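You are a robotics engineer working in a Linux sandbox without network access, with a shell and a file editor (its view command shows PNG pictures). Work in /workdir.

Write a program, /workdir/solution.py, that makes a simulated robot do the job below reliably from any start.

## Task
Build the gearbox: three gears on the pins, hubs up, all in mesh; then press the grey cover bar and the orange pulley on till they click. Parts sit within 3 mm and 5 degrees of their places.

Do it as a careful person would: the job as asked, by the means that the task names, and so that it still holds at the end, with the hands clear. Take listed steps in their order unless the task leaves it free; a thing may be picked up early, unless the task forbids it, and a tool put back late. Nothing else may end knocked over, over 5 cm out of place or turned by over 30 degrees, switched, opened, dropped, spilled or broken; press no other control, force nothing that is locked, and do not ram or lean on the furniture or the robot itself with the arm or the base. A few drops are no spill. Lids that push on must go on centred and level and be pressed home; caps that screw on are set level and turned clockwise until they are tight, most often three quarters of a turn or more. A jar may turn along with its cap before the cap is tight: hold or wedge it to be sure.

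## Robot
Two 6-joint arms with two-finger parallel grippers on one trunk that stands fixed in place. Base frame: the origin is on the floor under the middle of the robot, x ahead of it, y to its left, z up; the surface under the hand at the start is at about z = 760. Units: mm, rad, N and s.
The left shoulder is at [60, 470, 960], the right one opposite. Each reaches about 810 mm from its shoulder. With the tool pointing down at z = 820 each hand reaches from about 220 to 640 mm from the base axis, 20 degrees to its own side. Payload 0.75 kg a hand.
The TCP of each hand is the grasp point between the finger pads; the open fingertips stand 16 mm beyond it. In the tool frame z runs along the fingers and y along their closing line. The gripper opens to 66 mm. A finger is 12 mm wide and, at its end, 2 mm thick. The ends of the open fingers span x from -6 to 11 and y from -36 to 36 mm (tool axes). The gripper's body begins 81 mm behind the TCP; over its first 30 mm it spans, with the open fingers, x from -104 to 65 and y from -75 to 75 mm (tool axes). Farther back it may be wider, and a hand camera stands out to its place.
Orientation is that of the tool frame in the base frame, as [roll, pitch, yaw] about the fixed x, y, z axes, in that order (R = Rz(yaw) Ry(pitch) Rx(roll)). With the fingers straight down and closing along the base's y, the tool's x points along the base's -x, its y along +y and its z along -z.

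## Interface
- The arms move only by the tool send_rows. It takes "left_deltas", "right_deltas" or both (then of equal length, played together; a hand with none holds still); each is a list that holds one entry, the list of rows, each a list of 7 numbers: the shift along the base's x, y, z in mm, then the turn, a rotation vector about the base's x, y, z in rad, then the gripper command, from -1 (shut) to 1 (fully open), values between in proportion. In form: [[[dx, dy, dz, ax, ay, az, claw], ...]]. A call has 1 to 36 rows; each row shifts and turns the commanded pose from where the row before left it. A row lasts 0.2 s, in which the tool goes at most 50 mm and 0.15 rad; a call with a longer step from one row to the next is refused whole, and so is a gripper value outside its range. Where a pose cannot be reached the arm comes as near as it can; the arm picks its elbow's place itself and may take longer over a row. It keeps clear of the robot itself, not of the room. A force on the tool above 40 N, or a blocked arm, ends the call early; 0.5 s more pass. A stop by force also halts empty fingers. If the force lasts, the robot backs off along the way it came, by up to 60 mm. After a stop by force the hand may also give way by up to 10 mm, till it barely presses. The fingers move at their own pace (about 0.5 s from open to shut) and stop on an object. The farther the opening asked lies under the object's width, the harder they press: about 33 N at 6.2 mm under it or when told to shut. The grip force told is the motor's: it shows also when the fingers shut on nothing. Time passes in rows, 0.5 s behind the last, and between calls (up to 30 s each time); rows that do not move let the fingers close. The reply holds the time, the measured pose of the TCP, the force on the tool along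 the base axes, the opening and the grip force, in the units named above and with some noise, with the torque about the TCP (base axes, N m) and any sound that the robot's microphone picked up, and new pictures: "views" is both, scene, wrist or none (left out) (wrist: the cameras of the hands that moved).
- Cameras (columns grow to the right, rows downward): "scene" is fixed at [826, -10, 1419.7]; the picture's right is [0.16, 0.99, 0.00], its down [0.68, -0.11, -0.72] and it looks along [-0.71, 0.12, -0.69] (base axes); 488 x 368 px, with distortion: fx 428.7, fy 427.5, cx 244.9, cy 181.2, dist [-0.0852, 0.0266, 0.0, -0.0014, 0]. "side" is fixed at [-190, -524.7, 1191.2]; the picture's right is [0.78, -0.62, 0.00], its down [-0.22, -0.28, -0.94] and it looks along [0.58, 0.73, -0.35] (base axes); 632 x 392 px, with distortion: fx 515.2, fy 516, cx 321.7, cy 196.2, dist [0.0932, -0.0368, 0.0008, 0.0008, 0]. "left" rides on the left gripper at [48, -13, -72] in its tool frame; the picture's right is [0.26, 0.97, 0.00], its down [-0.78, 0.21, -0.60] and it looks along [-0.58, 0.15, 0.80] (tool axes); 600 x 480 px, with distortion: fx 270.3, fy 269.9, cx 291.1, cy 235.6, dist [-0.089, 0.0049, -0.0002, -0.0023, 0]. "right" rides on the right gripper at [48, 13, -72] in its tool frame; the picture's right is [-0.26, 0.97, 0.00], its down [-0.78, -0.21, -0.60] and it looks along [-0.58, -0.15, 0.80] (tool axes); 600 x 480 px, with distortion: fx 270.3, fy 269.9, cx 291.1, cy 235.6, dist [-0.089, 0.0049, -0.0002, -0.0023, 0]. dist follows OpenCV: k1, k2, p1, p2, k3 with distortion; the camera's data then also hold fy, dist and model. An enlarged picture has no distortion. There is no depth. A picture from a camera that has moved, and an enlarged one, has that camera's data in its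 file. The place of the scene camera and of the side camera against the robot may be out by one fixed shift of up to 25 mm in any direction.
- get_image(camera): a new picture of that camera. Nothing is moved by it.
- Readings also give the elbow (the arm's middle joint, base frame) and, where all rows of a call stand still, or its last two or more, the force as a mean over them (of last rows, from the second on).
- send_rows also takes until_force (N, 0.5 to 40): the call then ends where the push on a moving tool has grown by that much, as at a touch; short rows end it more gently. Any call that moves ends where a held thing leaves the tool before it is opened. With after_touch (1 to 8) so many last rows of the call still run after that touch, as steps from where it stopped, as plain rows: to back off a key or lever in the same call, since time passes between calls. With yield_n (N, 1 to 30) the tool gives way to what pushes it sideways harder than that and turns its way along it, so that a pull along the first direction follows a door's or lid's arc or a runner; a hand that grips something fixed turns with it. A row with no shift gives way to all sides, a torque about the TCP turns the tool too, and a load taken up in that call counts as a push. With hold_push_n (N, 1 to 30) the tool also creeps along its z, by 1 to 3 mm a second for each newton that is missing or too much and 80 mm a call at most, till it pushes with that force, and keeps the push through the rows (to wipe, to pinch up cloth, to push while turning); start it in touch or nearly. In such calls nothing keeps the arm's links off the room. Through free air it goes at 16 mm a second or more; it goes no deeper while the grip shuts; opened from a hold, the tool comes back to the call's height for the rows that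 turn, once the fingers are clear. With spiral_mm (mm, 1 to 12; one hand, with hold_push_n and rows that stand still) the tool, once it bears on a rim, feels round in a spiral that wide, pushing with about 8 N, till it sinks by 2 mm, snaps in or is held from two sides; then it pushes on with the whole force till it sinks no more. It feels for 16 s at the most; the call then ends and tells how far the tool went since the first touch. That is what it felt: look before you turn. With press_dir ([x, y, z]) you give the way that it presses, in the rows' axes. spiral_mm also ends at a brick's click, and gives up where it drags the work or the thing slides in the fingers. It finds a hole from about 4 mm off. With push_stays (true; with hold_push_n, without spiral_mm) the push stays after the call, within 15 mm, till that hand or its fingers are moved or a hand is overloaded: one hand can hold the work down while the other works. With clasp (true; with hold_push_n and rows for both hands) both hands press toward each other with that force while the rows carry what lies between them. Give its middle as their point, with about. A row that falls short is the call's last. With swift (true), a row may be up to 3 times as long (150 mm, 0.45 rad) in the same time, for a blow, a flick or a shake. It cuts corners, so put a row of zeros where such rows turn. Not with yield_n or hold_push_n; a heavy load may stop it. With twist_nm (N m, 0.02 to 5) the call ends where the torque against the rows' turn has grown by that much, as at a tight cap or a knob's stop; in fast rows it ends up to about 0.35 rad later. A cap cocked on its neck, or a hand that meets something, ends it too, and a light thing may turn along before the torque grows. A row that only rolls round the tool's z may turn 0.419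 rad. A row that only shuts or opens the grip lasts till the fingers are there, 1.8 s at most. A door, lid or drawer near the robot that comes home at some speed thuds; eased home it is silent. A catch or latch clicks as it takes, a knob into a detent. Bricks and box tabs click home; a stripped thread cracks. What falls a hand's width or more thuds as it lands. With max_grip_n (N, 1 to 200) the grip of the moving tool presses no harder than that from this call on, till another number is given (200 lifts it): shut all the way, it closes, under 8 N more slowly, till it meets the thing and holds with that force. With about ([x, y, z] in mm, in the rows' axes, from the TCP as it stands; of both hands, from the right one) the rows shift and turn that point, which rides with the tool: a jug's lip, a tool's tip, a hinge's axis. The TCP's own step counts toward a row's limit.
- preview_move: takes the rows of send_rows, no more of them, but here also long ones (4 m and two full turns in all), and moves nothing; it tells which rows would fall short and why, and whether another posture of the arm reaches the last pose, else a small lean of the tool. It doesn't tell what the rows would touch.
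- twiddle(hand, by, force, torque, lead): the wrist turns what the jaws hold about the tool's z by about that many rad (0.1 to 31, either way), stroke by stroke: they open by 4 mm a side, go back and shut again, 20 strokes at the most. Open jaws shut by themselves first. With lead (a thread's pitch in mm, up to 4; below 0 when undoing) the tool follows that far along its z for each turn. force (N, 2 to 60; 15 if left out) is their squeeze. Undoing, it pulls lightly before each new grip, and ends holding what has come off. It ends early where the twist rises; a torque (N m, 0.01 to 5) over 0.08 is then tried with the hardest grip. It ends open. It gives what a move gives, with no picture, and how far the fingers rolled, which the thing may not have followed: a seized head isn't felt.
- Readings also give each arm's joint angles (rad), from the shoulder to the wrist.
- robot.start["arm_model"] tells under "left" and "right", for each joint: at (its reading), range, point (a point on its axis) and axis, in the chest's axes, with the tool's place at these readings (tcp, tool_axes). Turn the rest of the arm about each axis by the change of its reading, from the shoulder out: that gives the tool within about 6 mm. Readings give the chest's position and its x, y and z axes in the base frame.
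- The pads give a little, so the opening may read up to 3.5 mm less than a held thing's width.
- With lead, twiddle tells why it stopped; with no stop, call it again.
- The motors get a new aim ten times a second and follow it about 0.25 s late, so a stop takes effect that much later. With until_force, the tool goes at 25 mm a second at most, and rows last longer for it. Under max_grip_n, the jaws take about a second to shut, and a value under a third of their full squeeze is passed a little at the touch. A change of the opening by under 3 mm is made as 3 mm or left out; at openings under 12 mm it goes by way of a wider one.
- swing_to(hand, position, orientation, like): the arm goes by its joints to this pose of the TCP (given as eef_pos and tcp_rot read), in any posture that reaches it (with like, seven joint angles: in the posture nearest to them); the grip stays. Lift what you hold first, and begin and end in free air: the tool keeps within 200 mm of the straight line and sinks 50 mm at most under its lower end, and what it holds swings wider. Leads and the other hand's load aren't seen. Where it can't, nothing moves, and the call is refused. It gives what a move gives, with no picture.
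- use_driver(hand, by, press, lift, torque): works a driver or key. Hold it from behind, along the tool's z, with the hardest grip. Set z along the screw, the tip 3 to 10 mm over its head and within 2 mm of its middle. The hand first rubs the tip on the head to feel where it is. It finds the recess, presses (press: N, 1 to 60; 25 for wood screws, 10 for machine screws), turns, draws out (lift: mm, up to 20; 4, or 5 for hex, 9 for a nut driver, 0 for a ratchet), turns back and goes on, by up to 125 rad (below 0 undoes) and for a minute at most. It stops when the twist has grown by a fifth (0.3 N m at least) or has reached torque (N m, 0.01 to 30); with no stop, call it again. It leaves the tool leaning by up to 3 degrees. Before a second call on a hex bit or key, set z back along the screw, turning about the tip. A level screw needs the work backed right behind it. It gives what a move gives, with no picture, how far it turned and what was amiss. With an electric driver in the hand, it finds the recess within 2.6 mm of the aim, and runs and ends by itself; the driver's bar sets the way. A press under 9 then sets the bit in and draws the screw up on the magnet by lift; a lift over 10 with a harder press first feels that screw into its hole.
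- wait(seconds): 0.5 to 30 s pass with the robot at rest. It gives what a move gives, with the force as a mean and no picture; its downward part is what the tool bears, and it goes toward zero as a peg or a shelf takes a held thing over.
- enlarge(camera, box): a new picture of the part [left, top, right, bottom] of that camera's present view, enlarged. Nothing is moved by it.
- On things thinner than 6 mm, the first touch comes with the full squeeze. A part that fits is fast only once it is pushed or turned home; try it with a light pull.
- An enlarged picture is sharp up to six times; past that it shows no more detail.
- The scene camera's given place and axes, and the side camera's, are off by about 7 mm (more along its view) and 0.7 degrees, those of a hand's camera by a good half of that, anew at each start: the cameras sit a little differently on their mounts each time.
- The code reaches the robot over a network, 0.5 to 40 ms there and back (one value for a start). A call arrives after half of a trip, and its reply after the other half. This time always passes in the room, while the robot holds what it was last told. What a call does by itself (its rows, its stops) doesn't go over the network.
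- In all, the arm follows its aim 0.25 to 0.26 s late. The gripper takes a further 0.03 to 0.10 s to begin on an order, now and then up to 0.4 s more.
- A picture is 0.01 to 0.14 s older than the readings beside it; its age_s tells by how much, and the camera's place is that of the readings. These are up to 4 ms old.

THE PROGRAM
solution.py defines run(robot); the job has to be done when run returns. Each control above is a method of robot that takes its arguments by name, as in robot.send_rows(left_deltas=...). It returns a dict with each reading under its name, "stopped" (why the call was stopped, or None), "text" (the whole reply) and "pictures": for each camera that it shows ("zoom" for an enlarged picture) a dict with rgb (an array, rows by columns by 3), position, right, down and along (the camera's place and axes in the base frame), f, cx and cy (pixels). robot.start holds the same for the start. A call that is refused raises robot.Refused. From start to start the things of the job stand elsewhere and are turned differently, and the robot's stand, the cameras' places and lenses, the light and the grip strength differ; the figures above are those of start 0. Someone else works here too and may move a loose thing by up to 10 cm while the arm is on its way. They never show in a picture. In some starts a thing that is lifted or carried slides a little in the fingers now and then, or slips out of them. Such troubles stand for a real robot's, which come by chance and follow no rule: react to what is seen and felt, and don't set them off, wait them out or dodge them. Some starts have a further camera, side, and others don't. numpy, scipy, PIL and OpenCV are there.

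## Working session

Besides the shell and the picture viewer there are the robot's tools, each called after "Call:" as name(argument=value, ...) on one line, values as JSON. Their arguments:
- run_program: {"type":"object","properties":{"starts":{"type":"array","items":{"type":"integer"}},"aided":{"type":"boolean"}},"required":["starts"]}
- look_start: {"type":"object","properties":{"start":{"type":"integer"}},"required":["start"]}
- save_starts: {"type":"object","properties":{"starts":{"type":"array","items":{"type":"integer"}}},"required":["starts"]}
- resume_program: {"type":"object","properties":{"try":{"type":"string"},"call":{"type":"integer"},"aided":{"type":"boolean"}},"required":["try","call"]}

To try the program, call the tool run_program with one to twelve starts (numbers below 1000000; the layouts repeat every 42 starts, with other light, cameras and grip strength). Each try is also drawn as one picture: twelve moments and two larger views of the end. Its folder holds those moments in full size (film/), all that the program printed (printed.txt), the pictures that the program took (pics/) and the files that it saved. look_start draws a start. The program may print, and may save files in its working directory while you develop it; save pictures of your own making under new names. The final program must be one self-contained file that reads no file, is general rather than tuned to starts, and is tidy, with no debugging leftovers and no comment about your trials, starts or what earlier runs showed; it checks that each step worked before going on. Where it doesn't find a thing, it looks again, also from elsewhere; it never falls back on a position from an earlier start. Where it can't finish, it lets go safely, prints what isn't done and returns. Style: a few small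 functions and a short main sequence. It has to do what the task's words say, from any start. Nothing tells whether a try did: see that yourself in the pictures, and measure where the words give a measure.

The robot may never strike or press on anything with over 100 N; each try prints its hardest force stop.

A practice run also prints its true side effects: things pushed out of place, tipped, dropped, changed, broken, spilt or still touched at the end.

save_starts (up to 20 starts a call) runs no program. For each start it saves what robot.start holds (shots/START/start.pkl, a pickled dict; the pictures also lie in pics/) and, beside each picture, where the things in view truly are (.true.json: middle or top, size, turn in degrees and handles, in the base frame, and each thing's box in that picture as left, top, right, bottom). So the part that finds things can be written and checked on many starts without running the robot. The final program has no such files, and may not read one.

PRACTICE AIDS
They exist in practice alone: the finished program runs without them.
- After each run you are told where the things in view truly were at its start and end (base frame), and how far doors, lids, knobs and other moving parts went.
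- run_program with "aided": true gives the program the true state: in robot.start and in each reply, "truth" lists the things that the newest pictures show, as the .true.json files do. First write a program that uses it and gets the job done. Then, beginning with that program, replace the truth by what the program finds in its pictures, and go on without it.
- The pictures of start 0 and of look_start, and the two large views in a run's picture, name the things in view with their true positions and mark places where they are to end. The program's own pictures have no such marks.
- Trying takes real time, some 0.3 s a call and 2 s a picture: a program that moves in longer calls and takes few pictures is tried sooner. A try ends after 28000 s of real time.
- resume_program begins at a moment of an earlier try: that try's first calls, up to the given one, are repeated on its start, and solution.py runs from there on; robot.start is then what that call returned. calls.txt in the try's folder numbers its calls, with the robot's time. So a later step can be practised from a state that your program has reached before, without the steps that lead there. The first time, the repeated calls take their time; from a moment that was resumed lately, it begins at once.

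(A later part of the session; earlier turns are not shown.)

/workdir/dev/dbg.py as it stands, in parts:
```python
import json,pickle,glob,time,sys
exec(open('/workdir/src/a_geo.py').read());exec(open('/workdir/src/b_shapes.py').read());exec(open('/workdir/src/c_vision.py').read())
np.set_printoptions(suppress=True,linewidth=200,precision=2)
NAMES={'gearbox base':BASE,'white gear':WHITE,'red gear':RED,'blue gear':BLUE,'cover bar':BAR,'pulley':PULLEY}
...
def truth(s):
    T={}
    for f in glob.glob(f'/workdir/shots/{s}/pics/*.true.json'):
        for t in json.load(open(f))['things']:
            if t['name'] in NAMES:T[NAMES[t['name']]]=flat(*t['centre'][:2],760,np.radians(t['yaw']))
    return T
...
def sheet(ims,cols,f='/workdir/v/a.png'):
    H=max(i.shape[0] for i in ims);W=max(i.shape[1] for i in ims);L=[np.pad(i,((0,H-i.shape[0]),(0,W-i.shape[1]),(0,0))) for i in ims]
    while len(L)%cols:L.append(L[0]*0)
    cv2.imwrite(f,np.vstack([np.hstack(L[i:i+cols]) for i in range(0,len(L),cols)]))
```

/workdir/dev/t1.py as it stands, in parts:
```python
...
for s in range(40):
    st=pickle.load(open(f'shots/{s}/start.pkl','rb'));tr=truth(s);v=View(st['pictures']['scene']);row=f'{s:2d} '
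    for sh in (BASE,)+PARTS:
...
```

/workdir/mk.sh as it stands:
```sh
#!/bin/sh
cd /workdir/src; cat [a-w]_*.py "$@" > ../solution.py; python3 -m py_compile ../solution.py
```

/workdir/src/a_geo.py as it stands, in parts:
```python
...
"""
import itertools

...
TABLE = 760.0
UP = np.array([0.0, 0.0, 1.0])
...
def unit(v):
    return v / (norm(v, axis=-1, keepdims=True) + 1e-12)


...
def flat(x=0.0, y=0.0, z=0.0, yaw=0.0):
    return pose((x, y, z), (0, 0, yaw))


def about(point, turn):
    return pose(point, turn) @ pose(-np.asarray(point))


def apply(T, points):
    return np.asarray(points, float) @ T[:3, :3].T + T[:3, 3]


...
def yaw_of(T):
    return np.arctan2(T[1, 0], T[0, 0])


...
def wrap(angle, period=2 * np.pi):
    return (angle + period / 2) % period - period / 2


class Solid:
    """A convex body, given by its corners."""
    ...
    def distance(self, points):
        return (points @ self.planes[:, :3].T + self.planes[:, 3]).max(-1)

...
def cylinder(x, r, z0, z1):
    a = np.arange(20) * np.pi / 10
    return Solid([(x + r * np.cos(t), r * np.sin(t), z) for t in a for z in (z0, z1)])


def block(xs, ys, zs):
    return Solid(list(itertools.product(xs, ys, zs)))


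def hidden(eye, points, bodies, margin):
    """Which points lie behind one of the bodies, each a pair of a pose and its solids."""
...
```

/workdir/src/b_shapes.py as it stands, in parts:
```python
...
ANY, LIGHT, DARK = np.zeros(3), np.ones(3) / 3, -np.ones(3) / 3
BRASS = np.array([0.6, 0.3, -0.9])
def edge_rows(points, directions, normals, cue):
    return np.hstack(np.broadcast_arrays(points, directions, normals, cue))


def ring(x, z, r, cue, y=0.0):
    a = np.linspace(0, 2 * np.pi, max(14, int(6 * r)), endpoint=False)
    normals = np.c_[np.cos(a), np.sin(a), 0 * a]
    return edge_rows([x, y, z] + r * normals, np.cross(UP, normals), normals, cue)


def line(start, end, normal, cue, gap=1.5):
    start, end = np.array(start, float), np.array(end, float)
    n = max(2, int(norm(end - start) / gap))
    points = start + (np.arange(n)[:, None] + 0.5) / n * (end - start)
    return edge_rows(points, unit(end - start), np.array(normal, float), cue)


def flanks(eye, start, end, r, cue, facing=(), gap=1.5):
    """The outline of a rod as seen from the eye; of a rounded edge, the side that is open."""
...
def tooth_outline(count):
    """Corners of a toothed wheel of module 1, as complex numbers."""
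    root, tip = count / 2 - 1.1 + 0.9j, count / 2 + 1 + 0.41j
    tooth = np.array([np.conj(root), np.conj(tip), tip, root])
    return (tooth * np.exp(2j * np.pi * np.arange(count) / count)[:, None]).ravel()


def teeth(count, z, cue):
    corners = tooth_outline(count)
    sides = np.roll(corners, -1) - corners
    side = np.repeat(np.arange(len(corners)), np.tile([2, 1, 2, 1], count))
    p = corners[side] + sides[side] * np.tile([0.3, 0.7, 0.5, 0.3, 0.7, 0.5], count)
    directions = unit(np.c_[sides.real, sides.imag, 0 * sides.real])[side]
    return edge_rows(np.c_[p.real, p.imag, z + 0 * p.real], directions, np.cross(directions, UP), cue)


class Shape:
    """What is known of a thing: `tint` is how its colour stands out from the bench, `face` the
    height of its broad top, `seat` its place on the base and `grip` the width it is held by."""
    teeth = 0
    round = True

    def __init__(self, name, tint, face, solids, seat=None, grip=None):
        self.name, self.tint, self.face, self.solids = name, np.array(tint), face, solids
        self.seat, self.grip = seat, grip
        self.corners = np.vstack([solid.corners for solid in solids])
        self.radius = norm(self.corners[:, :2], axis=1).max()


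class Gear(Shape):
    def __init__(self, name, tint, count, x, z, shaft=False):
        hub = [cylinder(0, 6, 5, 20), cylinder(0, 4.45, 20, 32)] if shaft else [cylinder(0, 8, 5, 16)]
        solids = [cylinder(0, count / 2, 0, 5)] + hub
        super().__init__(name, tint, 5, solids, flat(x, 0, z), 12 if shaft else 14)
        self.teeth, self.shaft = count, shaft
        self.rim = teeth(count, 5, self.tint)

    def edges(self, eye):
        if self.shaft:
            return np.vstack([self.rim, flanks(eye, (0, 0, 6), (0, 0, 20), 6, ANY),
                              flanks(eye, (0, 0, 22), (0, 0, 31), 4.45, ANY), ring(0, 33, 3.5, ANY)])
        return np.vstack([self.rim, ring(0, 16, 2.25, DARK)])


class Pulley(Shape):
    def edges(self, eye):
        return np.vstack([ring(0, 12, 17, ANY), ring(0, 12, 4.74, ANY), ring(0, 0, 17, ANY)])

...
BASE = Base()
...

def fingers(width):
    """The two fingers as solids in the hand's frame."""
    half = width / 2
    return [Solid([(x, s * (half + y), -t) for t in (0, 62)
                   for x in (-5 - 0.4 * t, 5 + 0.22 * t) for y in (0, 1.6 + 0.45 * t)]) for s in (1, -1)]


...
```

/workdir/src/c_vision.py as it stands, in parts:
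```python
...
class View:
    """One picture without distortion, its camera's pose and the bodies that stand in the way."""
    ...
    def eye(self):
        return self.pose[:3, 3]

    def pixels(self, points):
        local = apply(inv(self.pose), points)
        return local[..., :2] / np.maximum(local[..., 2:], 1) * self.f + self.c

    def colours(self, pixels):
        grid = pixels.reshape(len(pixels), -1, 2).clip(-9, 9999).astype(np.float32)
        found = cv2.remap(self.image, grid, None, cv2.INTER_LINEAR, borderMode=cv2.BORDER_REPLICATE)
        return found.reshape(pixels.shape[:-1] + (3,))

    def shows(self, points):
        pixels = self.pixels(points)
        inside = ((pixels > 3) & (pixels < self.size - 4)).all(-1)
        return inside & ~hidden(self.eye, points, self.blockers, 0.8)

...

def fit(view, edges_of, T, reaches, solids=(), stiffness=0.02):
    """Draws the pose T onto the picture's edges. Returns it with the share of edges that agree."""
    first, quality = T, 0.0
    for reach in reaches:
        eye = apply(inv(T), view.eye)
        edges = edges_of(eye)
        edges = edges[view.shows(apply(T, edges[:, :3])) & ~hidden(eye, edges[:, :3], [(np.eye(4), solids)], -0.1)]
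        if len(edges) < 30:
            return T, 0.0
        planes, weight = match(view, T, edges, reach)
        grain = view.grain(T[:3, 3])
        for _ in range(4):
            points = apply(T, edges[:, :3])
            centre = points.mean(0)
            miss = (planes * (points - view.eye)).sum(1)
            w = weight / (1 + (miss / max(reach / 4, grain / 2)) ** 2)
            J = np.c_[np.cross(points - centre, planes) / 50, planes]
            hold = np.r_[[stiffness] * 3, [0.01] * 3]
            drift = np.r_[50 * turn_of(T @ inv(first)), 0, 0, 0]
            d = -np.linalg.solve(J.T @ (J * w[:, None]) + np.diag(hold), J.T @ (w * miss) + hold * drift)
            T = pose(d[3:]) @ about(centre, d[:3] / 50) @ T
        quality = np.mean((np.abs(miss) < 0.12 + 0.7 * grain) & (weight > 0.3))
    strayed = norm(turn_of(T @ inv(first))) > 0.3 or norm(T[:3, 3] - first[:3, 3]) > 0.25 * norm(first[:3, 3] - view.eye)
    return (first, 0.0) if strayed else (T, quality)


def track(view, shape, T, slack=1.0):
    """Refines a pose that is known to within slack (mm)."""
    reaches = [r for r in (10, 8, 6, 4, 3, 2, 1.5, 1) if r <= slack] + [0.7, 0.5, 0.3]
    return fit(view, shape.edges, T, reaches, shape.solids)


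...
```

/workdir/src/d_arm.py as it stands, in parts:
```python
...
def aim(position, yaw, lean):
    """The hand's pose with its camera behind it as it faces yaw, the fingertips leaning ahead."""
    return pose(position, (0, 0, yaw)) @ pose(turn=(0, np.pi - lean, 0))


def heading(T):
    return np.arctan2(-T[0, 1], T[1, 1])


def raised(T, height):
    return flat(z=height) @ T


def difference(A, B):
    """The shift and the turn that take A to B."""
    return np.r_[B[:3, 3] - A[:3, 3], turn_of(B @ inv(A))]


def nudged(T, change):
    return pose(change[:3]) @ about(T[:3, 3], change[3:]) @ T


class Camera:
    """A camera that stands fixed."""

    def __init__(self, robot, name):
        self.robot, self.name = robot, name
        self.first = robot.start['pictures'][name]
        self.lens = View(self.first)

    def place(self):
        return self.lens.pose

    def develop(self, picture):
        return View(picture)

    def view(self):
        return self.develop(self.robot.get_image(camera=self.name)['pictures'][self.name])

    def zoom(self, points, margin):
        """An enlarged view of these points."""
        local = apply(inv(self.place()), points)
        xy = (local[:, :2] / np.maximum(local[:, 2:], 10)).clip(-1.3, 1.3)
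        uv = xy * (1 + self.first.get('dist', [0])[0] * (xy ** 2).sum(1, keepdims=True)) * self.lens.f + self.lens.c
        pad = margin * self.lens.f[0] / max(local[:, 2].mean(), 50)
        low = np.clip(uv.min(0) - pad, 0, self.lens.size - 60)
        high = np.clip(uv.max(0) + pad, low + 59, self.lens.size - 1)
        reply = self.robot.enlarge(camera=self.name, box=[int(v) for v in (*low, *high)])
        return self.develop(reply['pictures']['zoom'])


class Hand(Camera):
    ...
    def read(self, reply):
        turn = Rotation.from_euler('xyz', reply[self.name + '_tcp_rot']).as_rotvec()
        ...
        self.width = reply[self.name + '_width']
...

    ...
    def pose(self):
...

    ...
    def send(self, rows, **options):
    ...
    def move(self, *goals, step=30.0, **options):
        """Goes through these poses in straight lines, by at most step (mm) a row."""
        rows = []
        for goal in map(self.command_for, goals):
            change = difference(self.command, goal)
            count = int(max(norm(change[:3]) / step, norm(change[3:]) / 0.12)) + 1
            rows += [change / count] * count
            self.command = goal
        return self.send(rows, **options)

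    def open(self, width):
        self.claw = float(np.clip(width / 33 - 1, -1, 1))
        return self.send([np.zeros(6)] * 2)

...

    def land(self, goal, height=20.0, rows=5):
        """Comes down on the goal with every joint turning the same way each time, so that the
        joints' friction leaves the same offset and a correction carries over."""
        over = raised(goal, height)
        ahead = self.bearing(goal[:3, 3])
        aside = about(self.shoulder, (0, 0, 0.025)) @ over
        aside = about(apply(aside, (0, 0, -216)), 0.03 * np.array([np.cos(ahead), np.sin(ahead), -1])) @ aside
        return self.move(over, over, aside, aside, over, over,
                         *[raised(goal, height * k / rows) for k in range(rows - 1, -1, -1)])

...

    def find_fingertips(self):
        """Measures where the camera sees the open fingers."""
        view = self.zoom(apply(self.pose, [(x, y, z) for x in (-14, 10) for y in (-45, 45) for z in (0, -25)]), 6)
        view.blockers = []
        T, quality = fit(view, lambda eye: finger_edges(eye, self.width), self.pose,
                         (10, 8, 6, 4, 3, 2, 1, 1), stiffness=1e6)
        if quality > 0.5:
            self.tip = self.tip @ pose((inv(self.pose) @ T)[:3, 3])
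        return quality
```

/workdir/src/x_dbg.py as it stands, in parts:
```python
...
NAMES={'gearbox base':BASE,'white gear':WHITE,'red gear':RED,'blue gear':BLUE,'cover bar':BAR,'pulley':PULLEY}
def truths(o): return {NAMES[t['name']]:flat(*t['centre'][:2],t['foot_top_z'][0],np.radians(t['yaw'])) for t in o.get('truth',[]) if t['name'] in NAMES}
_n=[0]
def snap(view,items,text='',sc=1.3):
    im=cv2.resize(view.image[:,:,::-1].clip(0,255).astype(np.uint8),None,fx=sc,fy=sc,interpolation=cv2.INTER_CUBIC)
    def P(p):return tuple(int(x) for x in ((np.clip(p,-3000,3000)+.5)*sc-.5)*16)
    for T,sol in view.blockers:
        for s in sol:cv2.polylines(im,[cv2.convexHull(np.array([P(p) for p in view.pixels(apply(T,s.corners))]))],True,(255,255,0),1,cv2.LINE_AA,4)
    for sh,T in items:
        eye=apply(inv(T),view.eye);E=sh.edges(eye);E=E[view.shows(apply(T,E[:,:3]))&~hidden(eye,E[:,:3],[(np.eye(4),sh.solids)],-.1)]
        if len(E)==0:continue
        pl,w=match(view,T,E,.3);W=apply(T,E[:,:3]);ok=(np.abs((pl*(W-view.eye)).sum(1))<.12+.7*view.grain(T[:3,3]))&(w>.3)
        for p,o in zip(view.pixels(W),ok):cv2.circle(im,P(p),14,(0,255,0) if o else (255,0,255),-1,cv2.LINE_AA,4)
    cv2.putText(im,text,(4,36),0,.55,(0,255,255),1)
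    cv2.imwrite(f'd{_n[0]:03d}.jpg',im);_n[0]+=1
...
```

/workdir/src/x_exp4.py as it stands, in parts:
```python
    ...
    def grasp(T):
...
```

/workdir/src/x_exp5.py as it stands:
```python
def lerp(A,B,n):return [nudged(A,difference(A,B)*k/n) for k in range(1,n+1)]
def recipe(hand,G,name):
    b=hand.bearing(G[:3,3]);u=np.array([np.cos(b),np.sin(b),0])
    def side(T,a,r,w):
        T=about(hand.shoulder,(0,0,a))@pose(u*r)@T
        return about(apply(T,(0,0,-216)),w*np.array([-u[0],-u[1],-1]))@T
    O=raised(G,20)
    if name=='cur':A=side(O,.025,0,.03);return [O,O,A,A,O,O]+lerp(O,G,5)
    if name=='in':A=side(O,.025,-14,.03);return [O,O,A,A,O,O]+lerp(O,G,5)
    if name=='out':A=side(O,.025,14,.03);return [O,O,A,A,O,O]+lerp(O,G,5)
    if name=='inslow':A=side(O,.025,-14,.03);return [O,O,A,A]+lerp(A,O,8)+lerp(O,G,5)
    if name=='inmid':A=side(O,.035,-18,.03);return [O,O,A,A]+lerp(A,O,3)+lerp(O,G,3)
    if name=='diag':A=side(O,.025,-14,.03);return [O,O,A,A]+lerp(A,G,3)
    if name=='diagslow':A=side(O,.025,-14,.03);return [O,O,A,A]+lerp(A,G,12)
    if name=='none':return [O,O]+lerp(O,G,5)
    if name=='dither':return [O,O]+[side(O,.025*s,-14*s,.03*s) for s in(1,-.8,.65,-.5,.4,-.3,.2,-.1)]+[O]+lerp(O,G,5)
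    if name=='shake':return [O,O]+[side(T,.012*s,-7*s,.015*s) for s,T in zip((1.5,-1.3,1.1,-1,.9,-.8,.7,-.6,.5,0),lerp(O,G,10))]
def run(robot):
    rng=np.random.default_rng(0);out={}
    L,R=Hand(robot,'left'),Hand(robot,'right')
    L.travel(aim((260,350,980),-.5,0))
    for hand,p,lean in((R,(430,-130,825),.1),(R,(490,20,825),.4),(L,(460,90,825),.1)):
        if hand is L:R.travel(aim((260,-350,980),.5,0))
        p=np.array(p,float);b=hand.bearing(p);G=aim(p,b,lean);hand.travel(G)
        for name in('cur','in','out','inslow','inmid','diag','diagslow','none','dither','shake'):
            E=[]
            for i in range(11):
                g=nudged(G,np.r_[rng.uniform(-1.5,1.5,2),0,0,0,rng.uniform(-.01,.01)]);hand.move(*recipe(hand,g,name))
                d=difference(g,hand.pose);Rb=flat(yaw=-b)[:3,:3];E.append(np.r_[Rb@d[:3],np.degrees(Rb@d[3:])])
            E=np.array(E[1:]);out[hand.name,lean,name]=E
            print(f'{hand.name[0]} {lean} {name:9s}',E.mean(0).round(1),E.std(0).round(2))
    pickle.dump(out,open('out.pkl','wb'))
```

```bash
cd /workdir && python3 - <<'EOF'
import re
s=open('src/d_arm.py').read()
old=s[s.index("        rows = []\n        for goal in map(self.command_for, goals):"):s.index("    def open(self, width):")]
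new='''        rows = []
        for goal in map(self.command_for, goals):
            change = difference(self.command, goal)
            for left in range(int(max(norm(change[:3]) / step, norm(change[3:]) / 0.12)) + 1, 0, -1):
                row = difference(self.command, goal) / left
                rows.append(np.r_[row[:3].round(1), row[3:].round(3)])
                self.command = nudged(self.command, rows[-1])
        return self.send(rows, **options)

'''
open('src/d_arm.py','w').write(s.replace(old,new))
s=open('src/x_exp5.py').read()
a=s.index("    if name=='cur'");b=s.index("def run")
s=s[:a]+'''    a,r,n,m=name;A=side(O,a,r,.03)
    return [O,A,A]+(lerp(A,O,n)+lerp(O,G,m) if n else lerp(A,G,m))
'''+s[b:]
s=s.replace("('cur','in','out','inslow','inmid','diag','diagslow','none','dither','shake')","((.025,-14,8,5),(.025,-14,16,5),(.025,-14,16,16),(.025,0,8,5),(.025,0,16,16),(.025,14,16,16),(.025,-14,0,30),(.025,14,0,30),(.025,0,0,30))").replace("{name:9s}","{str(name):22s}")
open('src/x_exp5.py','w').write(s)
EOF
./mk.sh x_dbg.py x_exp5.py
```

```text
(no output)
```

Call:
run_program(starts=[0], aided=true)

```text
start 0: the program ran to its end; ended at 1899 s after 302 calls; force stops 0; side effects: none; picture: runs/016_start0/film.png
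truly, at the start (base frame, mm): gearbox base middle [349.0, 6.0, 794.0], turned -108.0 degrees; white gear middle [283.0, -140.0, 768.0], turned 37.0 degrees; red gear middle [411.0, 170.0, 768.0], turned 39.0 degrees; blue gear middle [408.0, 276.0, 776.0], turned 179.0 degrees; cover bar middle [255.0, 77.0, 764.0], turned -92.0 degrees; pulley middle [433.0, -122.0, 766.0], turned 89.0 degrees; green practice board middle [495.0, 15.0, 774.0], turned -90.0 degrees; steel board holder middle [495.0, 15.0, 767.0], turned -90.0 degrees; soldering iron middle [561.0, -105.0, 799.0], turned -90.0 degrees; soldering iron rest middle [560.0, -90.0, 783.0], turned -90.0 degrees; tester contact spring middle [521.0, 232.0, 785.0], slid to -0.0 (shut 0.0, open 2.0); first bay contact spring middle [576.0, 80.0, 791.0], slid to -0.0 (shut 0.0, open 2.0); test button middle [526.0, 188.0, 780.0], slid to -0.0 (shut 0.0, open 2.0); yellow battery tester middle [545.0, 205.0, 774.0], turned -94.0 degrees; white battery charger middle [620.0, 65.0, 777.0], turned -88.0 degrees; yellow bell button middle [552.0, 373.0, 779.0], slid to -0.0 (shut 0.0, open 2.0)
truly, at the end (base frame, mm): gearbox base middle [349.0, 6.0, 794.0], turned -108.0 degrees; white gear middle [283.0, -140.0, 768.0], turned 37.0 degrees; red gear middle [411.0, 170.0, 768.0], turned 39.0 degrees; blue gear middle [408.0, 276.0, 776.0], turned 179.0 degrees; cover bar middle [255.0, 77.0, 764.0], turned -92.0 degrees; pulley middle [433.0, -122.0, 766.0], turned 89.0 degrees; green practice board middle [495.0, 15.0, 774.0], turned -90.0 degrees; steel board holder middle [495.0, 15.0, 767.0], turned -90.0 degrees; first bay contact spring middle [576.0, 80.0, 791.0], slid to -0.0 (shut 0.0, open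 2.0); test button middle [526.0, 188.0, 780.0], slid to -0.0 (shut 0.0, open 2.0); yellow battery tester middle [545.0, 205.0, 774.0], turned -94.0 degrees; tester contact spring middle [521.0, 232.0, 785.0], slid to -0.0 (shut 0.0, open 2.0); white battery charger middle [620.0, 65.0, 777.0], turned -88.0 degrees; soldering iron rest middle [560.0, -90.0, 783.0], turned -90.0 degrees; soldering iron middle [561.0, -105.0, 799.0], turned -90.0 degrees; red AA cell middle [720.0, 155.0, 771.0], turned -87.0 degrees
truly, parts that move: tester contact spring slides from 0 (shut) to 2 (open) mm: -0 at the start, -0 to -0 on the way, -0 at the end; first bay contact spring slides from 0 (shut) to 2 (open) mm: -0 at the start, -0 to -0 on the way, -0 at the end; test button slides from 0 (shut) to 2 (open) mm: -0 at the start, -0 to -0 on the way, -0 at the end; yellow bell button slides from 0 (shut) to 2 (open) mm: -0 at the start, -0 to -0 on the way, -0 at the end; servo dial turns from 0 (shut) to 180 (open) degrees: 0 at the start, 0 to 0 on the way, 0 at the end; soldering switch slides from 0 (shut) to 12 (open) mm: 0 at the start, 0 to 0 on the way, 0 at the end; spray head slides from 0 (shut) to 5 (open) mm: -0 at the start, -0 to -0 on the way, -0 at the end; motor switch slides from 0 (shut) to 12 (open) mm: 0 at the start, 0 to 0 on the way, 0 at the end
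)     [-0.6  2.2  6.   0.8 -0.2  0.1] [0.5  0.41 0.48 0.13 0.08 0.11]
r 0.1 (0.025, -14, 16, 5)    [-0.6  1.8  6.1  0.6 -0.1  0.2] [0.61 0.6  0.71 0.06 0.15 0.09]
r 0.1 (0.025, -14, 16, 16)   [-0.4  1.8  5.7  0.7 -0.1  0.4] [0.46 0.3  0.37 0.08 0.07 0.15]
r 0.1 (0.025, 0, 8, 5)       [-0.4  1.9  6.3  0.6 -0.2  0.5] [0.4  0.38 0.51 0.15 0.06 0.14]
r 0.1 (0.025, 0, 16, 16)     [-0.5  1.7  5.9  0.5 -0.2  0.6] [0.49 0.28 0.58 0.11 0.11 0.21]
r 0.1 (0.025, 14, 16, 16)    [-0.5  1.7  5.8  0.5 -0.   0.7] [0.36 0.33 0.83 0.06 0.09 0.08]
r 0.1 (0.025, -14, 0, 30)    [-5.8  2.9  1.3  1.   0.9  0.8] [0.44 0.89 0.52 0.32 0.1  0.11]
r 0.1 (0.025, 14, 0, 30)     [-2.3  3.1 -2.6  2.   0.9  0.8] [0.54 0.36 1.12 0.28 0.16 0.1 ]
r 0.1 (0.025, 0, 0, 30)      [-0.9  3.1  5.4  2.7  0.   1. ] [0.71 0.6  0.76 0.21 0.22 0.09]
r 0.4 (0.025, -14, 8, 5)     [-1.4  3.4  2.6  2.5  0.3  2. ] [0.67 0.45 0.77 0.07 0.14 0.07]
r 0.4 (0.025, -14, 16, 5)    [-1.4  3.2  2.5  2.3  0.3  2.1] [0.65 0.49 1.04 0.09 0.24 0.12]
r 0.4 (0.025, -14, 16, 16)   [-1.7  3.3  2.3  2.3  0.1  2.2] [0.58 0.43 1.12 0.06 0.09 0.07]
r 0.4 (0.025, 0, 8, 5)       [-1.6  3.2 -0.2  2.1  0.2  2.4] [1.   0.72 2.33 0.15 0.21 0.12]
r 0.4 (0.025, 0, 16, 16)     [-1.6  3.3  1.9  1.9  0.1  2.4] [0.59 0.53 0.99 0.07 0.2  0.16]
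r 0.4 (0.025, 14, 16, 16)    [-3.   2.9 -5.3  2.1  0.6  2.6] [0.29 0.38 1.46 0.11 0.14 0.17]
r 0.4 (0.025, -14, 0, 30)    [-5.   3.7 -3.1  2.5  0.7  2.7] [0.73 0.56 0.98 0.22 0.24 0.12]
r 0.4 (0.025, 14, 0, 30)     [ -5.4   4.1 -17.    3.4   1.7   2.7] [0.62 0.51 0.47 0.33 0.08 0.1 ]
r 0.4 (0.025, 0, 0, 30)      [-2.6  3.9 -0.6  4.2  0.3  2.9] [0.92 0.82 1.61 0.32 0.21 0.11]
l 0.1 (0.025, -14, 8, 5)     [-1.7  2.3  1.  -1.  -0.1  0.2] [0.4  0.3  0.53 0.12 0.07 0.12]
l 0.1 (0.025, -14, 16, 5)    [-1.6  2.3  1.3 -1.1  0.   0.3] [0.48 0.52 0.71 0.1  0.13 0.09]
l 0.1 (0.025, -14, 16, 16)   [-1.7  1.7  0.8 -1.  -0.1  0.4] [0.41 0.28 0.7  0.11 0.11 0.06]
l 0.1 (0.025, 0, 8, 5)       [-1.4  2.3  1.3 -1.2 -0.2  0.5] [0.54 0.51 0.81 0.13 0.1  0.1 ]
l 0.1 (0.025, 0, 16, 16)     [-1.6  2.   0.9 -1.2 -0.1  0.6] [0.41 0.32 0.7  0.11 0.14 0.09]
l 0.1 (0.025, 14, 16, 16)    [-2.2  1.9 -1.6 -1.1 -0.2  0.7] [1.07 0.3  1.77 0.07 0.15 0.08]
l 0.1 (0.025, -14, 0, 30)    [-6.1  2.5 -3.7 -0.7  0.5  0.8] [0.51 0.54 0.62 0.28 0.11 0.07]
l 0.1 (0.025, 14, 0, 30)     [ -5.2   3.1 -13.9   0.3   1.1   0.9] [0.74 0.33 0.64 0.29 0.12 0.1 ]
l 0.1 (0.025, 0, 0, 30)      [-2.4  3.2 -0.2  1.2 -0.2  1. ] [0.29 0.66 0.57 0.32 0.11 0.06]
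```

```bash
cd /workdir && python3 - <<'EOF'
s=open('src/b_shapes.py').read()
a=s.index("def teeth(count, z, cue):");b=s.index("def fingers(width):")
new='''def teeth(count, z, cue):
    corners = tooth_outline(count)
    sides = np.roll(corners, -1) - corners
    side = np.repeat(np.arange(len(corners)), np.tile([2, 1, 2, 1], count))
    p = corners[side] + sides[side] * np.tile([0.3, 0.7, 0.5, 0.3, 0.7, 0.5], count)
    directions = unit(np.c_[sides.real, sides.imag, 0 * sides.real])[side]
    return edge_rows(np.c_[p.real, p.imag, z + 0 * p.real], directions, np.cross(directions, UP), cue)


def within_teeth(count, points):
    p = points[..., 0] + 1j * points[..., 1]
    p = abs(p) * np.exp(1j * wrap(np.angle(p), 2 * np.pi / count)) - (count / 2 - 1.1)
    return (p.real < 0) | ((p.real < 2.1) & (abs(p.imag) < 0.9 - 0.233 * p.real))


class Shape:
    """What is known of a thing: `tint` is how its colour stands out from the bench, `face` the
    height of its broad top, `seat` its place on the base, `entry` the height over that place at
    which it meets the tips of the pins, and `grip` the width that it is held by."""
    teeth = 0
    round = True

    def __init__(self, name, tint, face, solids, seat=None, entry=None, grip=None):
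        self.name, self.tint, self.face, self.solids = name, np.array(tint), face, solids
        self.seat, self.entry, self.grip = seat, entry, grip
        self.corners = np.vstack([solid.corners for solid in solids])
        self.radius = norm(self.corners[:, :2], axis=1).max()
        self.height = self.corners[:, 2].max()

    def edges(self, eye):
        """The edge points that the thing itself does not hide from the eye."""
        rows = self.outline(eye)
        return rows[~hidden(eye, rows[:, :3], [(np.eye(4), self.solids)], -0.1)]


class Gear(Shape):
    def __init__(self, name, tint, count, x, z, shaft=False):
        hub = [cylinder(0, 6, 5, 20), cylinder(0, 4.45, 20, 32)] if shaft else [cylinder(0, 8, 5, 16)]
        super().__init__(name, tint, 5, [cylinder(0, count / 2, 0, 5)] + hub, flat(x, 0, z), 64 - z, 12 if shaft else 13)
        self.teeth, self.shaft = count, shaft
        self.rims = np.vstack([teeth(count, height, self.tint) for height in (0, 5)])

    def outline(self, eye):
        beside = self.rims[:, :3] + 0.25 * self.rims[:, 6:9]
        sight = (eye - beside) / (eye - beside)[:, 2:]
        passing = beside + sight * (np.linspace(0, 5, 11)[:, None, None] - beside[:, 2:])
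        rim = self.rims[~within_teeth(self.teeth, passing).any(0)]
        if self.shaft:
            return np.vstack([rim, flanks(eye, (0, 0, 6), (0, 0, 20), 6, ANY),
                              flanks(eye, (0, 0, 22), (0, 0, 31), 4.45, ANY), ring(0, 33, 3.5, ANY)])
        return np.vstack([rim, ring(0, 16, 2.25, DARK)])


class Pulley(Shape):
    def outline(self, eye):
        return np.vstack([ring(0, 12, 17, ANY), ring(0, 12, 4.74, ANY), ring(0, 0, 17, ANY)])


class Bar(Shape):
    round = False
    holes = ((-71, 3.03), (-28, 2.16), (1, 2.16), (34, 6.4), (72, 3.03))

    def outline(self, eye):
        rows = [ring(x, 8, r, ANY) for x, r in self.holes]
        for s in (1, -1):
            rows += [line((-80, 12 * s, 8), (80, 12 * s, 8), (0, s, 0), ANY, 3),
                     line((80 * s, -12, 8), (80 * s, 12, 8), (s, 0, 0), ANY)]
        return np.vstack(rows)


class Base(Shape):
    """The base with the parts that are on it so far."""
    round = False
    pins = ((-28, 32), (1, 39), (34, 46))
    posts = (-71, 72)

    def __init__(self, parts=()):
        solids = [block((-82, 82), (-34, 34), (0, 29)), cylinder(-52, 7, 30, 37.5)]
        for x, collar in self.pins:
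            solids += [cylinder(x, 2, collar, 62), cylinder(x, 4.85, 30, collar - 0.4)]
        for x in self.posts:
            solids += [cylinder(x, 5, 30, 56), cylinder(x, 2.95, 56, 67)]
        solids += [Solid(apply(part.seat, solid.corners * (1.05, 1.05, 1))) for part in parts for solid in part.solids]
        super().__init__('base', DARK * 1.5, 30, solids)
        self.parts = tuple(parts)

    def outline(self, eye):
        rows = []
        for x, collar in self.pins:
            foot, top = ring(x, 30, 4.85, BRASS), ring(x, collar - 0.4, 4.85, BRASS)
            towards = (foot[:, 6:9] * (eye - foot[:, :3])).sum(1) > 0
            rows += [foot[towards], top[~towards], ring(x, 64, 1.2, LIGHT),
                     flanks(eye, (x, 0, collar + 1), (x, 0, 60), 2, ANY),
                     flanks(eye, (x, 0, 30.3), (x, 0, collar - 0.7), 4.85, BRASS)]
        for x in self.posts:
            rows += [flanks(eye, (x, 0, 31), (x, 0, 54.5), 5, ANY), flanks(eye, (x, 0, 58), (x, 0, 65), 2.95, ANY)]
        for s in (1, -1):
            rows += [flanks(eye, (-80, 32 * s, 27), (80, 32 * s, 27), 3, DARK, [(0, s, 0), UP], 3.5),
                     flanks(eye, (80 * s, -32, 27), (80 * s, 32, 27), 3, DARK, [(s, 0, 0), UP], 3)]
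            for t in (1, -1):
                rows += [ring(75 * s, 30.45, 2.2, LIGHT, 28 * t),
                         flanks(eye, (80 * s, 32 * t, 6), (80 * s, 32 * t, 27), 3, DARK, [(s, 0, 0), (0, t, 0)], 2)]
        return np.vstack(rows)


WHITE = Gear('white gear', (-0.6, 0, 1.6), 36, -28, 32)
RED = Gear('red gear', (0.8, -0.8, 0), 44, 1, 39)
BLUE = Gear('blue gear', (-0.7, 0, 0.7), 52, 34, 46, shaft=True)
BAR = Bar('cover bar', (-1.5, 0, 1.7), 8, [block((-80, 80), (-12, 12), (0, 8))], flat(0, 0, 58), 10, 24)
PULLEY = Pulley('pulley', (0.5, 0.3, -0.8), 12, [cylinder(0, 17, 0, 12)], flat(34, 0, 66), 13, 34)
PARTS = (WHITE, RED, BLUE, BAR, PULLEY)


'''
open('src/b_shapes.py','w').write(s[:a]+new+s[b:])

s=open('src/c_vision.py').read()
s=s.replace("def fit(view, edges_of, T, reaches, solids=(), stiffness=0.02):","def fit(view, edges_of, T, reaches, stiffness=0.02):")
s=s.replace('''        eye = apply(inv(T), view.eye)
        edges = edges_of(eye)
        edges = edges[view.shows(apply(T, edges[:, :3])) & ~hidden(eye, edges[:, :3], [(np.eye(4), solids)], -0.1)]
''','''        edges = edges_of(apply(inv(T), view.eye))
        edges = edges[view.shows(apply(T, edges[:, :3]))]
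''')
s=s.replace("fit(view, shape.edges, T, reaches, shape.solids)","fit(view, shape.edges, T, reaches)")
open('src/c_vision.py','w').write(s)

s=open('src/d_arm.py').read()
s=s.replace("row[3:].round(3)]","np.radians(np.degrees(row[3:]).round(2))]")
a=s.index("    def land(self");b=s.index("    def find_fingertips")
new='''    def land(self, goal, height=20.0):
        """Comes down on the goal with every joint turning slowly and the same way each time, so
        that the joints' friction leaves the same offset and a correction carries over."""
        over = raised(goal, height)
        ahead = flat(yaw=self.bearing(goal[:3, 3]))[:3, 0]
        aside = about(self.shoulder, 0.025 * UP) @ pose(-14 * ahead) @ over
        aside = about(apply(aside, (0, 0, -216)), -0.03 * (ahead + UP)) @ aside
        return self.move(over, over, aside, aside, *between(aside, over, 10), *between(over, goal, 10))

    def travel(self, goal, height=TABLE + 115):
        """Goes up, across and down to the goal, rolling the way that the wrist can."""
        start = raised(self.pose, max(height - self.pose[2, 3], 0))
        end = raised(goal, max(height - goal[2, 3], 0))
        roll = [wrap(heading(T) - self.bearing(T[:3, 3])) for T in (start, end)]
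        swing = roll[1] - roll[0] + self.bearing(end[:3, 3]) - self.bearing(start[:3, 3])
        path = between(start, about(end[:3, 3], -swing * UP) @ end, 6)
        return self.move(start, start, *[about(T[:3, 3], swing * k / 6 * UP) @ T for k, T in enumerate(path, 1)], goal)

    def effort(self, T):
        """How awkward this pose is for the arm; infinite where it is out of reach."""
        wrist = apply(T, (0, 0, -216))
        span, bearing = norm(wrist - self.shoulder), self.bearing(wrist)
        if not 200 < span < 585:
            return np.inf
        slope = np.arcsin((wrist - self.shoulder)[2] / span) - np.arccos((span ** 2 + 300 ** 2 - 306 ** 2) / (600 * span))
        bend = np.arccos(flat(yaw=bearing)[:3, 0] @ T[:3, 2] * np.cos(slope) + T[2, 2] * np.sin(slope))
        roll = abs(wrap(heading(T) - self.bearing(T[:3, 3])))
        if not 0.35 < bend < 2.0 or roll > 2.5:
            return np.inf
        return max(span - 535, 0) / 20 + 0.5 * roll + 2 * np.arccos(-T[2, 2].clip(-1, 1))

'''
s=s[:a]+new+s[b:]
s=s.replace('''class Camera:''','''def between(A, B, count):
    """So many even steps from A, the last of which is B."""
    return [nudged(A, difference(A, B) * k / count) for k in range(1, count + 1)]


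class Camera:''')
open('src/d_arm.py','w').write(s)
EOF
cat > src/e_plan.py <<'EOF'
# ---------------------------------------------------------------- planning

Grasp = namedtuple('Grasp', 'effort hand lean facing')
LEANS = (-0.2, -0.1, 0.0, 0.1, 0.2, 0.3, 0.4, 0.5)


def grasp_pose(part, T, lean, facing):
    """The hand's pose on a part at T: round its hub or its sides, just above the surface below."""
    if not part.round:
        facing += wrap(yaw_of(T) - facing, np.pi)
    return aim(T[:3, 3] + UP * (1.5 + 5 * abs(np.sin(lean)) + (part.face if part.teeth else 0)), facing, lean)


def hand_points(width):
    """Points on the fingers, the camera and the gripper's body, in the hand's frame."""
    rods = [np.linspace(low, high, 8) for f in fingers(width) for low, high in zip(f.corners[:4], f.corners[4:])]
    camera = itertools.product((30, 45, 62), range(-40, 41, 10), [-75])
    body = itertools.product(range(-107, 63, 13), range(-75, 76, 15), [-97])
    return np.vstack(rods + [list(camera), list(body)])


def clearance(points, bodies):
    return min((solid.distance(apply(inv(T), points)).min() for T, solids in bodies for solid in solids), default=np.inf)


def grasps(hand, part, T, lean, bodies=()):
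    """The ways in which a hand with this lean can be on a part at T, clear of the bodies."""
    if part.round:
        facings = hand.bearing(T[:3, 3]) + np.array([0, 0.5, -0.5, 1, -1, 1.5, -1.5])
    else:
        facings = yaw_of(T) + np.array([0, np.pi])
    points = hand_points(part.grip + 16)
    found = []
    for facing in facings:
        goal = grasp_pose(part, T, lean, facing)
        effort = hand.effort(goal)
        if effort < np.inf:
            gap = clearance(apply(goal, points), bodies)
            effort += max(18 - gap, 0) / 4 if gap > 3 else np.inf
        found.append(Grasp(effort, hand, lean, facing))
    return found


def best_carry(hands, part, start, end, bodies, seated):
    """The easiest way for one hand to take a part from start to end: its effort and both grasps."""
    ways = []
    for hand, lean in itertools.product(hands, LEANS):
        lasts = grasps(hand, part, end, lean, () if seated else bodies)
        if min(grasp.effort for grasp in lasts) < np.inf:
            firsts = grasps(hand, part, start, lean, bodies)
            pairs = itertools.product(firsts, lasts) if part.round else zip(firsts, lasts)
            ways += [(first.effort + last.effort, first, last) for first, last in pairs]
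    return min(ways, key=lambda way: way[0], default=(np.inf, None, None))


EOF
sed -i 's/^import itertools$/import itertools\nfrom collections import namedtuple/' src/a_geo.py
cat > dev/plan.py <<'EOF'
exec(open('/workdir/dev/dbg.py').read())
exec(open('/workdir/src/d_arm.py').read());exec(open('/workdir/src/e_plan.py').read())
class H(Hand):
    def __init__(s,n):s.name=n;s.shoulder=np.array([60,470 if n=='L' else -470,960.])
hands=[H('L'),H('R')]
for s in range(40):
    T=truth(s);out=[];t=time.time()
    for i,p in enumerate(PARTS):
        bodies=[(T[BASE],Base(PARTS[:i]).solids)]+[(T[o],o.solids) for o in PARTS[i+1:]]
        e,a,b=best_carry(hands,p,T[p],T[BASE]@p.seat,bodies,True)
        out.append(f'{e:4.1f} {a.hand.name}{a.lean:4.1f} {wrap(a.facing-a.hand.bearing(T[p][:3,3])):4.1f} {wrap(b.facing-a.hand.bearing((T[BASE]@p.seat)[:3,3])):4.1f}' if e<np.inf else '-'*20)
    print(f'{s:2d}',T[BASE][:2,3],' | '.join(out),f'{time.time()-t:.1f}')
EOF
sed -i "s/^NAMES=/BASE=Base();NAMES=/; s/E=sh.edges(eye);E=E\[view.shows(apply(T,E\[:,:3\]))&~hidden(eye,E\[:,:3\],\[(np.eye(4),sh.solids)\],-.1)\]/E=sh.edges(eye);E=E[view.shows(apply(T,E[:,:3]))]/" dev/dbg.py src/x_dbg.py
python3 dev/plan.py
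```

```text
 0 [349.   6.]  1.2 R 0.2  0.0  0.0 |  0.4 L 0.1  0.0  0.0 |  0.8 L 0.2  0.0  0.0 |  1.2 L 0.1 -0.5 -0.9 |  0.0 R 0.0  0.0  0.0 0.3
 1 [448.  96.]  0.0 L 0.0  0.0  0.0 |  0.4 L 0.1  0.0  0.0 |  0.8 L 0.2  0.0  0.0 | -------------------- |  3.9 R 0.5  0.5  0.0 0.3
 2 [394. -11.]  1.2 R 0.3  0.0  0.0 |  1.2 L 0.3  0.0  0.0 |  1.8 L 0.4  0.5  0.0 |  2.5 R-0.2  0.3 -2.4 |  0.4 R 0.1  0.0  0.0 0.3
 3 [367.  21.]  1.6 R 0.4  0.0  0.0 |  1.0 R 0.2  0.0  0.0 |  0.8 L 0.2  0.0  0.0 |  1.3 L 0.1 -0.7 -0.9 |  3.6 L 0.3 -1.0  0.0 0.3
 4 [375. -24.]  1.1 R 0.2  0.5  0.0 |  1.2 L 0.3  0.0  0.0 |  0.0 R 0.0  0.0  0.0 |  2.7 R 0.1  0.6  0.6 |  2.1 L 0.4  1.0  0.0 0.3
 5 [335. -58.]  0.0 R 0.0  0.0  0.0 |  1.2 L 0.3  0.0  0.0 |  2.5 L 0.5  1.0  0.0 |  0.7 R 0.1  0.1  0.6 |  0.0 R 0.0  0.0  0.0 0.3
 6 [375.  47.]  2.1 R 0.4 -0.5  0.0 |  1.6 R 0.4  0.0  0.0 |  0.8 L 0.1  0.0  0.0 |  6.0 R-0.2  0.2 -2.3 |  1.4 R 0.2  0.0  0.0 0.2
 7 [393. -41.]  0.8 R 0.2  0.0  0.0 |  1.6 L 0.4  0.0  0.0 |  2.6 L 0.5  1.0  0.0 |  3.6 R 0.0 -2.5  0.7 |  0.0 R 0.0  0.0  0.0 0.2
 8 [402.  73.]  3.5 R 0.5 -1.0  0.0 |  2.4 R 0.5  0.5  0.0 |  0.0 L 0.0  0.0  0.0 |  1.8 L 0.0 -0.8  0.9 |  2.1 R 0.4  0.0  0.0 0.2
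 9 [480.   3.]  2.8 R 0.5 -0.5  0.0 |  2.4 L 0.4  0.5  0.0 |  1.8 R 0.4  0.5  0.0 |  3.8 L 0.5 -0.7 -0.5 |  1.6 R 0.4  0.0  0.0 0.2
10 [481. -90.]  1.2 R 0.3  0.0  0.0 | -------------------- | -------------------- |  3.7 R 0.5  0.5  0.9 | -------------------- 0.1
11 [358. -13.]  0.8 R 0.2  0.0  0.0 |  0.8 L 0.2  0.0  0.0 |  1.6 L 0.3  0.5  0.0 |  1.1 L 0.2 -0.2 -0.4 |  1.7 L 0.3 -0.5  0.0 0.3
12 [477. -17.]  2.6 R 0.5  1.0  0.0 |  2.7 L 0.5  1.0  0.0 |  3.6 L 0.5  0.5  0.0 |  2.9 R 0.5  0.5  0.6 |  1.2 R 0.3  0.0  0.0 0.1
13 [358.  -1.]  1.1 R 0.2  0.0  0.0 |  0.7 L 0.1  0.0  0.0 |  1.3 L 0.2  0.0  0.0 |  2.8 L 0.0 -0.4  2.4 |  0.0 R 0.0  0.0  0.0 0.2
14 [464.   8.]  1.4 R 0.3  0.0  0.0 |  1.8 L 0.4  0.5  0.0 |  1.2 L 0.3  0.0  0.0 |  7.3 R 0.3 -2.4  0.4 |  3.2 R 0.5  0.0  0.0 0.2
15 [379. -51.]  1.2 L 0.3  0.0  0.0 |  1.6 L 0.4  0.0  0.0 |  2.7 L 0.5  1.0  0.0 |  2.3 R 0.0  0.8  0.7 |  0.3 R 0.0  0.0  0.0 0.2
16 [389.  -7.]  1.4 R 0.3  0.0  0.0 |  1.5 L 0.3 -0.5  0.0 |  1.7 L 0.3  0.0  0.0 |  3.7 L 0.3 -0.6 -0.7 |  0.4 R 0.1  0.0  0.0 0.2
17 [446. -78.]  2.6 R 0.5 -0.5  0.0 |  3.9 L 0.5  0.5  0.0 |  6.4 R 0.5 -0.5  0.0 |  1.8 R 0.0  0.8  0.7 | -------------------- 0.1
18 [381.   8.]  2.4 L 0.3 -0.5  0.0 |  3.4 R 0.2  0.0  0.0 |  1.2 L 0.3  0.0  0.0 |  2.3 L 0.2 -0.4 -0.6 |  0.4 R 0.1  0.0  0.0 0.3
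19 [448.  21.]  2.9 R 0.5  0.5  0.0 |  1.2 L 0.3  0.0  0.0 |  1.8 L 0.4  0.5  0.0 |  2.8 L 0.5 -0.4 -0.9 |  1.6 R 0.3  0.5  0.0 0.2
20 [414. -87.]  0.0 R 0.0  0.0  0.0 |  3.0 R 0.4  0.0  0.0 |  2.3 L 0.5  0.5  0.0 |  6.8 L 0.5 -2.2  0.6 |  0.5 R 0.0  1.0  0.0 0.2
21 [464. -15.]  2.3 R 0.5  0.5  0.0 |  2.3 L 0.5  0.5  0.0 |  3.4 L 0.5  0.5  0.0 |  3.4 R 0.5  1.1  0.8 |  1.2 R 0.3  0.0  0.0 0.2
22 [461.  28.]  3.1 R 0.5  0.0  0.0 |  1.3 L 0.3  0.0  0.0 |  2.0 L 0.4  0.0  0.0 |  2.4 L 0.4 -0.4 -0.7 |  6.9 L 0.5 -1.0  0.0 0.2
23 [475. -32.]  2.0 R 0.4  0.0  0.0 |  3.0 L 0.5  0.5  0.0 |  2.5 R 0.5  0.0  0.0 |  2.7 R 0.5  0.6  0.7 |  1.1 R 0.2  0.0  0.0 0.2
24 [476. -32.]  1.2 R 0.3  0.0  0.0 |  2.9 L 0.5  0.5  0.0 |  1.7 L 0.4  0.0  0.0 | -------------------- |  1.9 R 0.4  0.5  0.0 0.2
25 [380.  28.]  1.6 R 0.4  0.0  0.0 |  0.4 L 0.1  0.0  0.0 |  1.1 L 0.2  0.5  0.0 |  3.6 R-0.2 -0.3 -2.5 |  3.5 L 0.5 -1.0  0.0 0.3
26 [450. -30.]  1.8 R 0.3  0.0  0.0 |  2.3 L 0.5  0.5  0.0 |  3.5 L 0.5  0.5  0.0 | -------------------- |  0.8 R 0.2  0.0  0.0 0.2
27 [425. 179.]  1.6 L 0.4  0.0  0.0 | -------------------- |  2.3 L 0.4  0.0  0.0 |  1.3 L 0.0 -0.3  2.3 | -------------------- 0.1
28 [ 414. -152.]  4.6 R 0.5  0.0  0.5 | -------------------- |  3.5 R 0.5  0.0  0.5 | -------------------- |  1.6 R 0.4  0.0  0.0 0.1
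29 [481.  -7.]  3.0 R 0.5 -1.0  0.0 |  2.3 L 0.5  0.5  0.0 |  3.5 L 0.5  0.5  0.0 |  4.0 R 0.5  0.2  0.7 |  1.8 R 0.3  0.5  0.0 0.2
30 [476.  89.]  3.9 L 0.5  0.0  0.0 | -------------------- |  0.4 L 0.1  0.0  0.0 |  1.9 L 0.3 -0.6 -0.9 |  1.2 L 0.3  0.0  0.0 0.2
31 [493.  18.]  2.3 R 0.5  0.5  0.0 |  2.3 L 0.4  0.5  0.0 |  1.5 L 0.3  0.0  0.0 | -------------------- |  4.1 R 0.5  0.0  0.0 0.1
32 [342.   8.]  1.0 R 0.2  0.0  0.0 |  0.4 L 0.1  0.0  0.0 |  0.8 L 0.2  0.0  0.0 |  1.5 L 0.1 -0.4 -0.6 |  4.8 R 0.5  1.0  0.0 0.3
33 [471.  18.]  3.6 R 0.5  0.5  0.0 |  2.3 R 0.5  0.5  0.0 |  2.3 L 0.5  0.5  0.0 |  4.5 L 0.4 -0.5 -1.1 |  2.3 L 0.5 -0.5  0.0 0.1
34 [385. -51.]  0.4 R 0.1  0.0  0.0 |  1.8 L 0.4  0.5  0.0 |  2.8 L 0.5  1.0  0.0 |  2.6 R 0.0  0.6  0.6 |  0.8 R 0.1  0.0  0.0 0.2
35 [350. -58.]  0.0 R 0.0  0.0  0.0 |  1.6 L 0.3  0.0  0.0 |  2.3 L 0.5  0.5  0.0 |  0.8 R 0.0  0.3  0.7 |  0.8 R 0.0  1.5  0.0 0.2
36 [ 338. -110.]  0.0 R 0.0  0.0  0.0 |  2.1 R 0.4  0.0  0.0 |  2.1 L 0.4  1.0  0.0 |  1.8 R 0.1  0.4 -2.3 |  0.2 R 0.0 -0.5  0.0 0.3
37 [457. -99.]  2.7 R 0.2  0.5  0.0 | -------------------- |  3.7 L 0.5  0.5  0.0 |  3.2 R-0.1  0.6 -2.3 |  1.3 R 0.2  1.0  0.0 0.2
38 [334. -37.]  1.8 R 0.3  0.5  0.0 |  0.9 L 0.2  0.0  0.0 |  2.0 L 0.3  0.5  0.0 |  1.5 R 0.0  0.4  0.6 |  0.0 R 0.0  0.0  0.0 0.3
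39 [370. -67.]  0.0 R 0.0  0.0  0.0 |  1.8 L 0.4  0.0  0.0 |  3.1 L 0.5  0.5  0.0 |  2.2 L 0.4  0.6 -0.1 |  0.0 R 0.0  0.0  0.0 0.2
```

```bash
cd /workdir && cat > dev/clut.py <<'EOF'
exec(open('/workdir/dev/dbg.py').read())
ims=[]
for s in (1,10,17,24,26,27,28,30,31,37,5,14):
    v=View(pickle.load(open(f'shots/{s}/start.pkl','rb'))['pictures']['scene'])
    y,x=np.meshgrid(np.arange(-380,380,1.5),np.arange(170,620,1.5))
    im=v.colours(v.pixels(np.dstack([x,y,760+0*x])))[:,:,::-1].astype(np.uint8).copy()
    cv2.putText(im,str(s),(4,16),0,.55,(0,255,255),1);ims.append(im)
sheet(ims,3)
for s in range(40):
    S=set()
    for f in glob.glob(f'/workdir/shots/{s}/pics/*.true.json'):
        for t in json.load(open(f))['things']:
            if t['name'] not in NAMES and 'size' in t and abs(t['centre'][1])<400 and t['centre'][0]<640 and (t['centre'][0]<470 or t['foot_top_z'][1]>812):S.add((t['name'],*[int(c) for c in t['centre'][:2]],int(t['foot_top_z'][1]-760)))
    print(s,sorted(S))
EOF
python3 dev/clut.py
```

```text
0 []
1 []
2 []
3 []
4 []
5 []
6 []
7 []
8 []
9 []
10 []
11 []
12 []
13 []
14 []
15 []
16 []
17 []
18 []
19 []
20 []
21 []
22 []
23 []
24 []
25 []
26 []
27 []
28 []
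29 []
30 []
31 []
32 []
33 []
34 []
35 []
36 []
37 []
38 []
39 []
```

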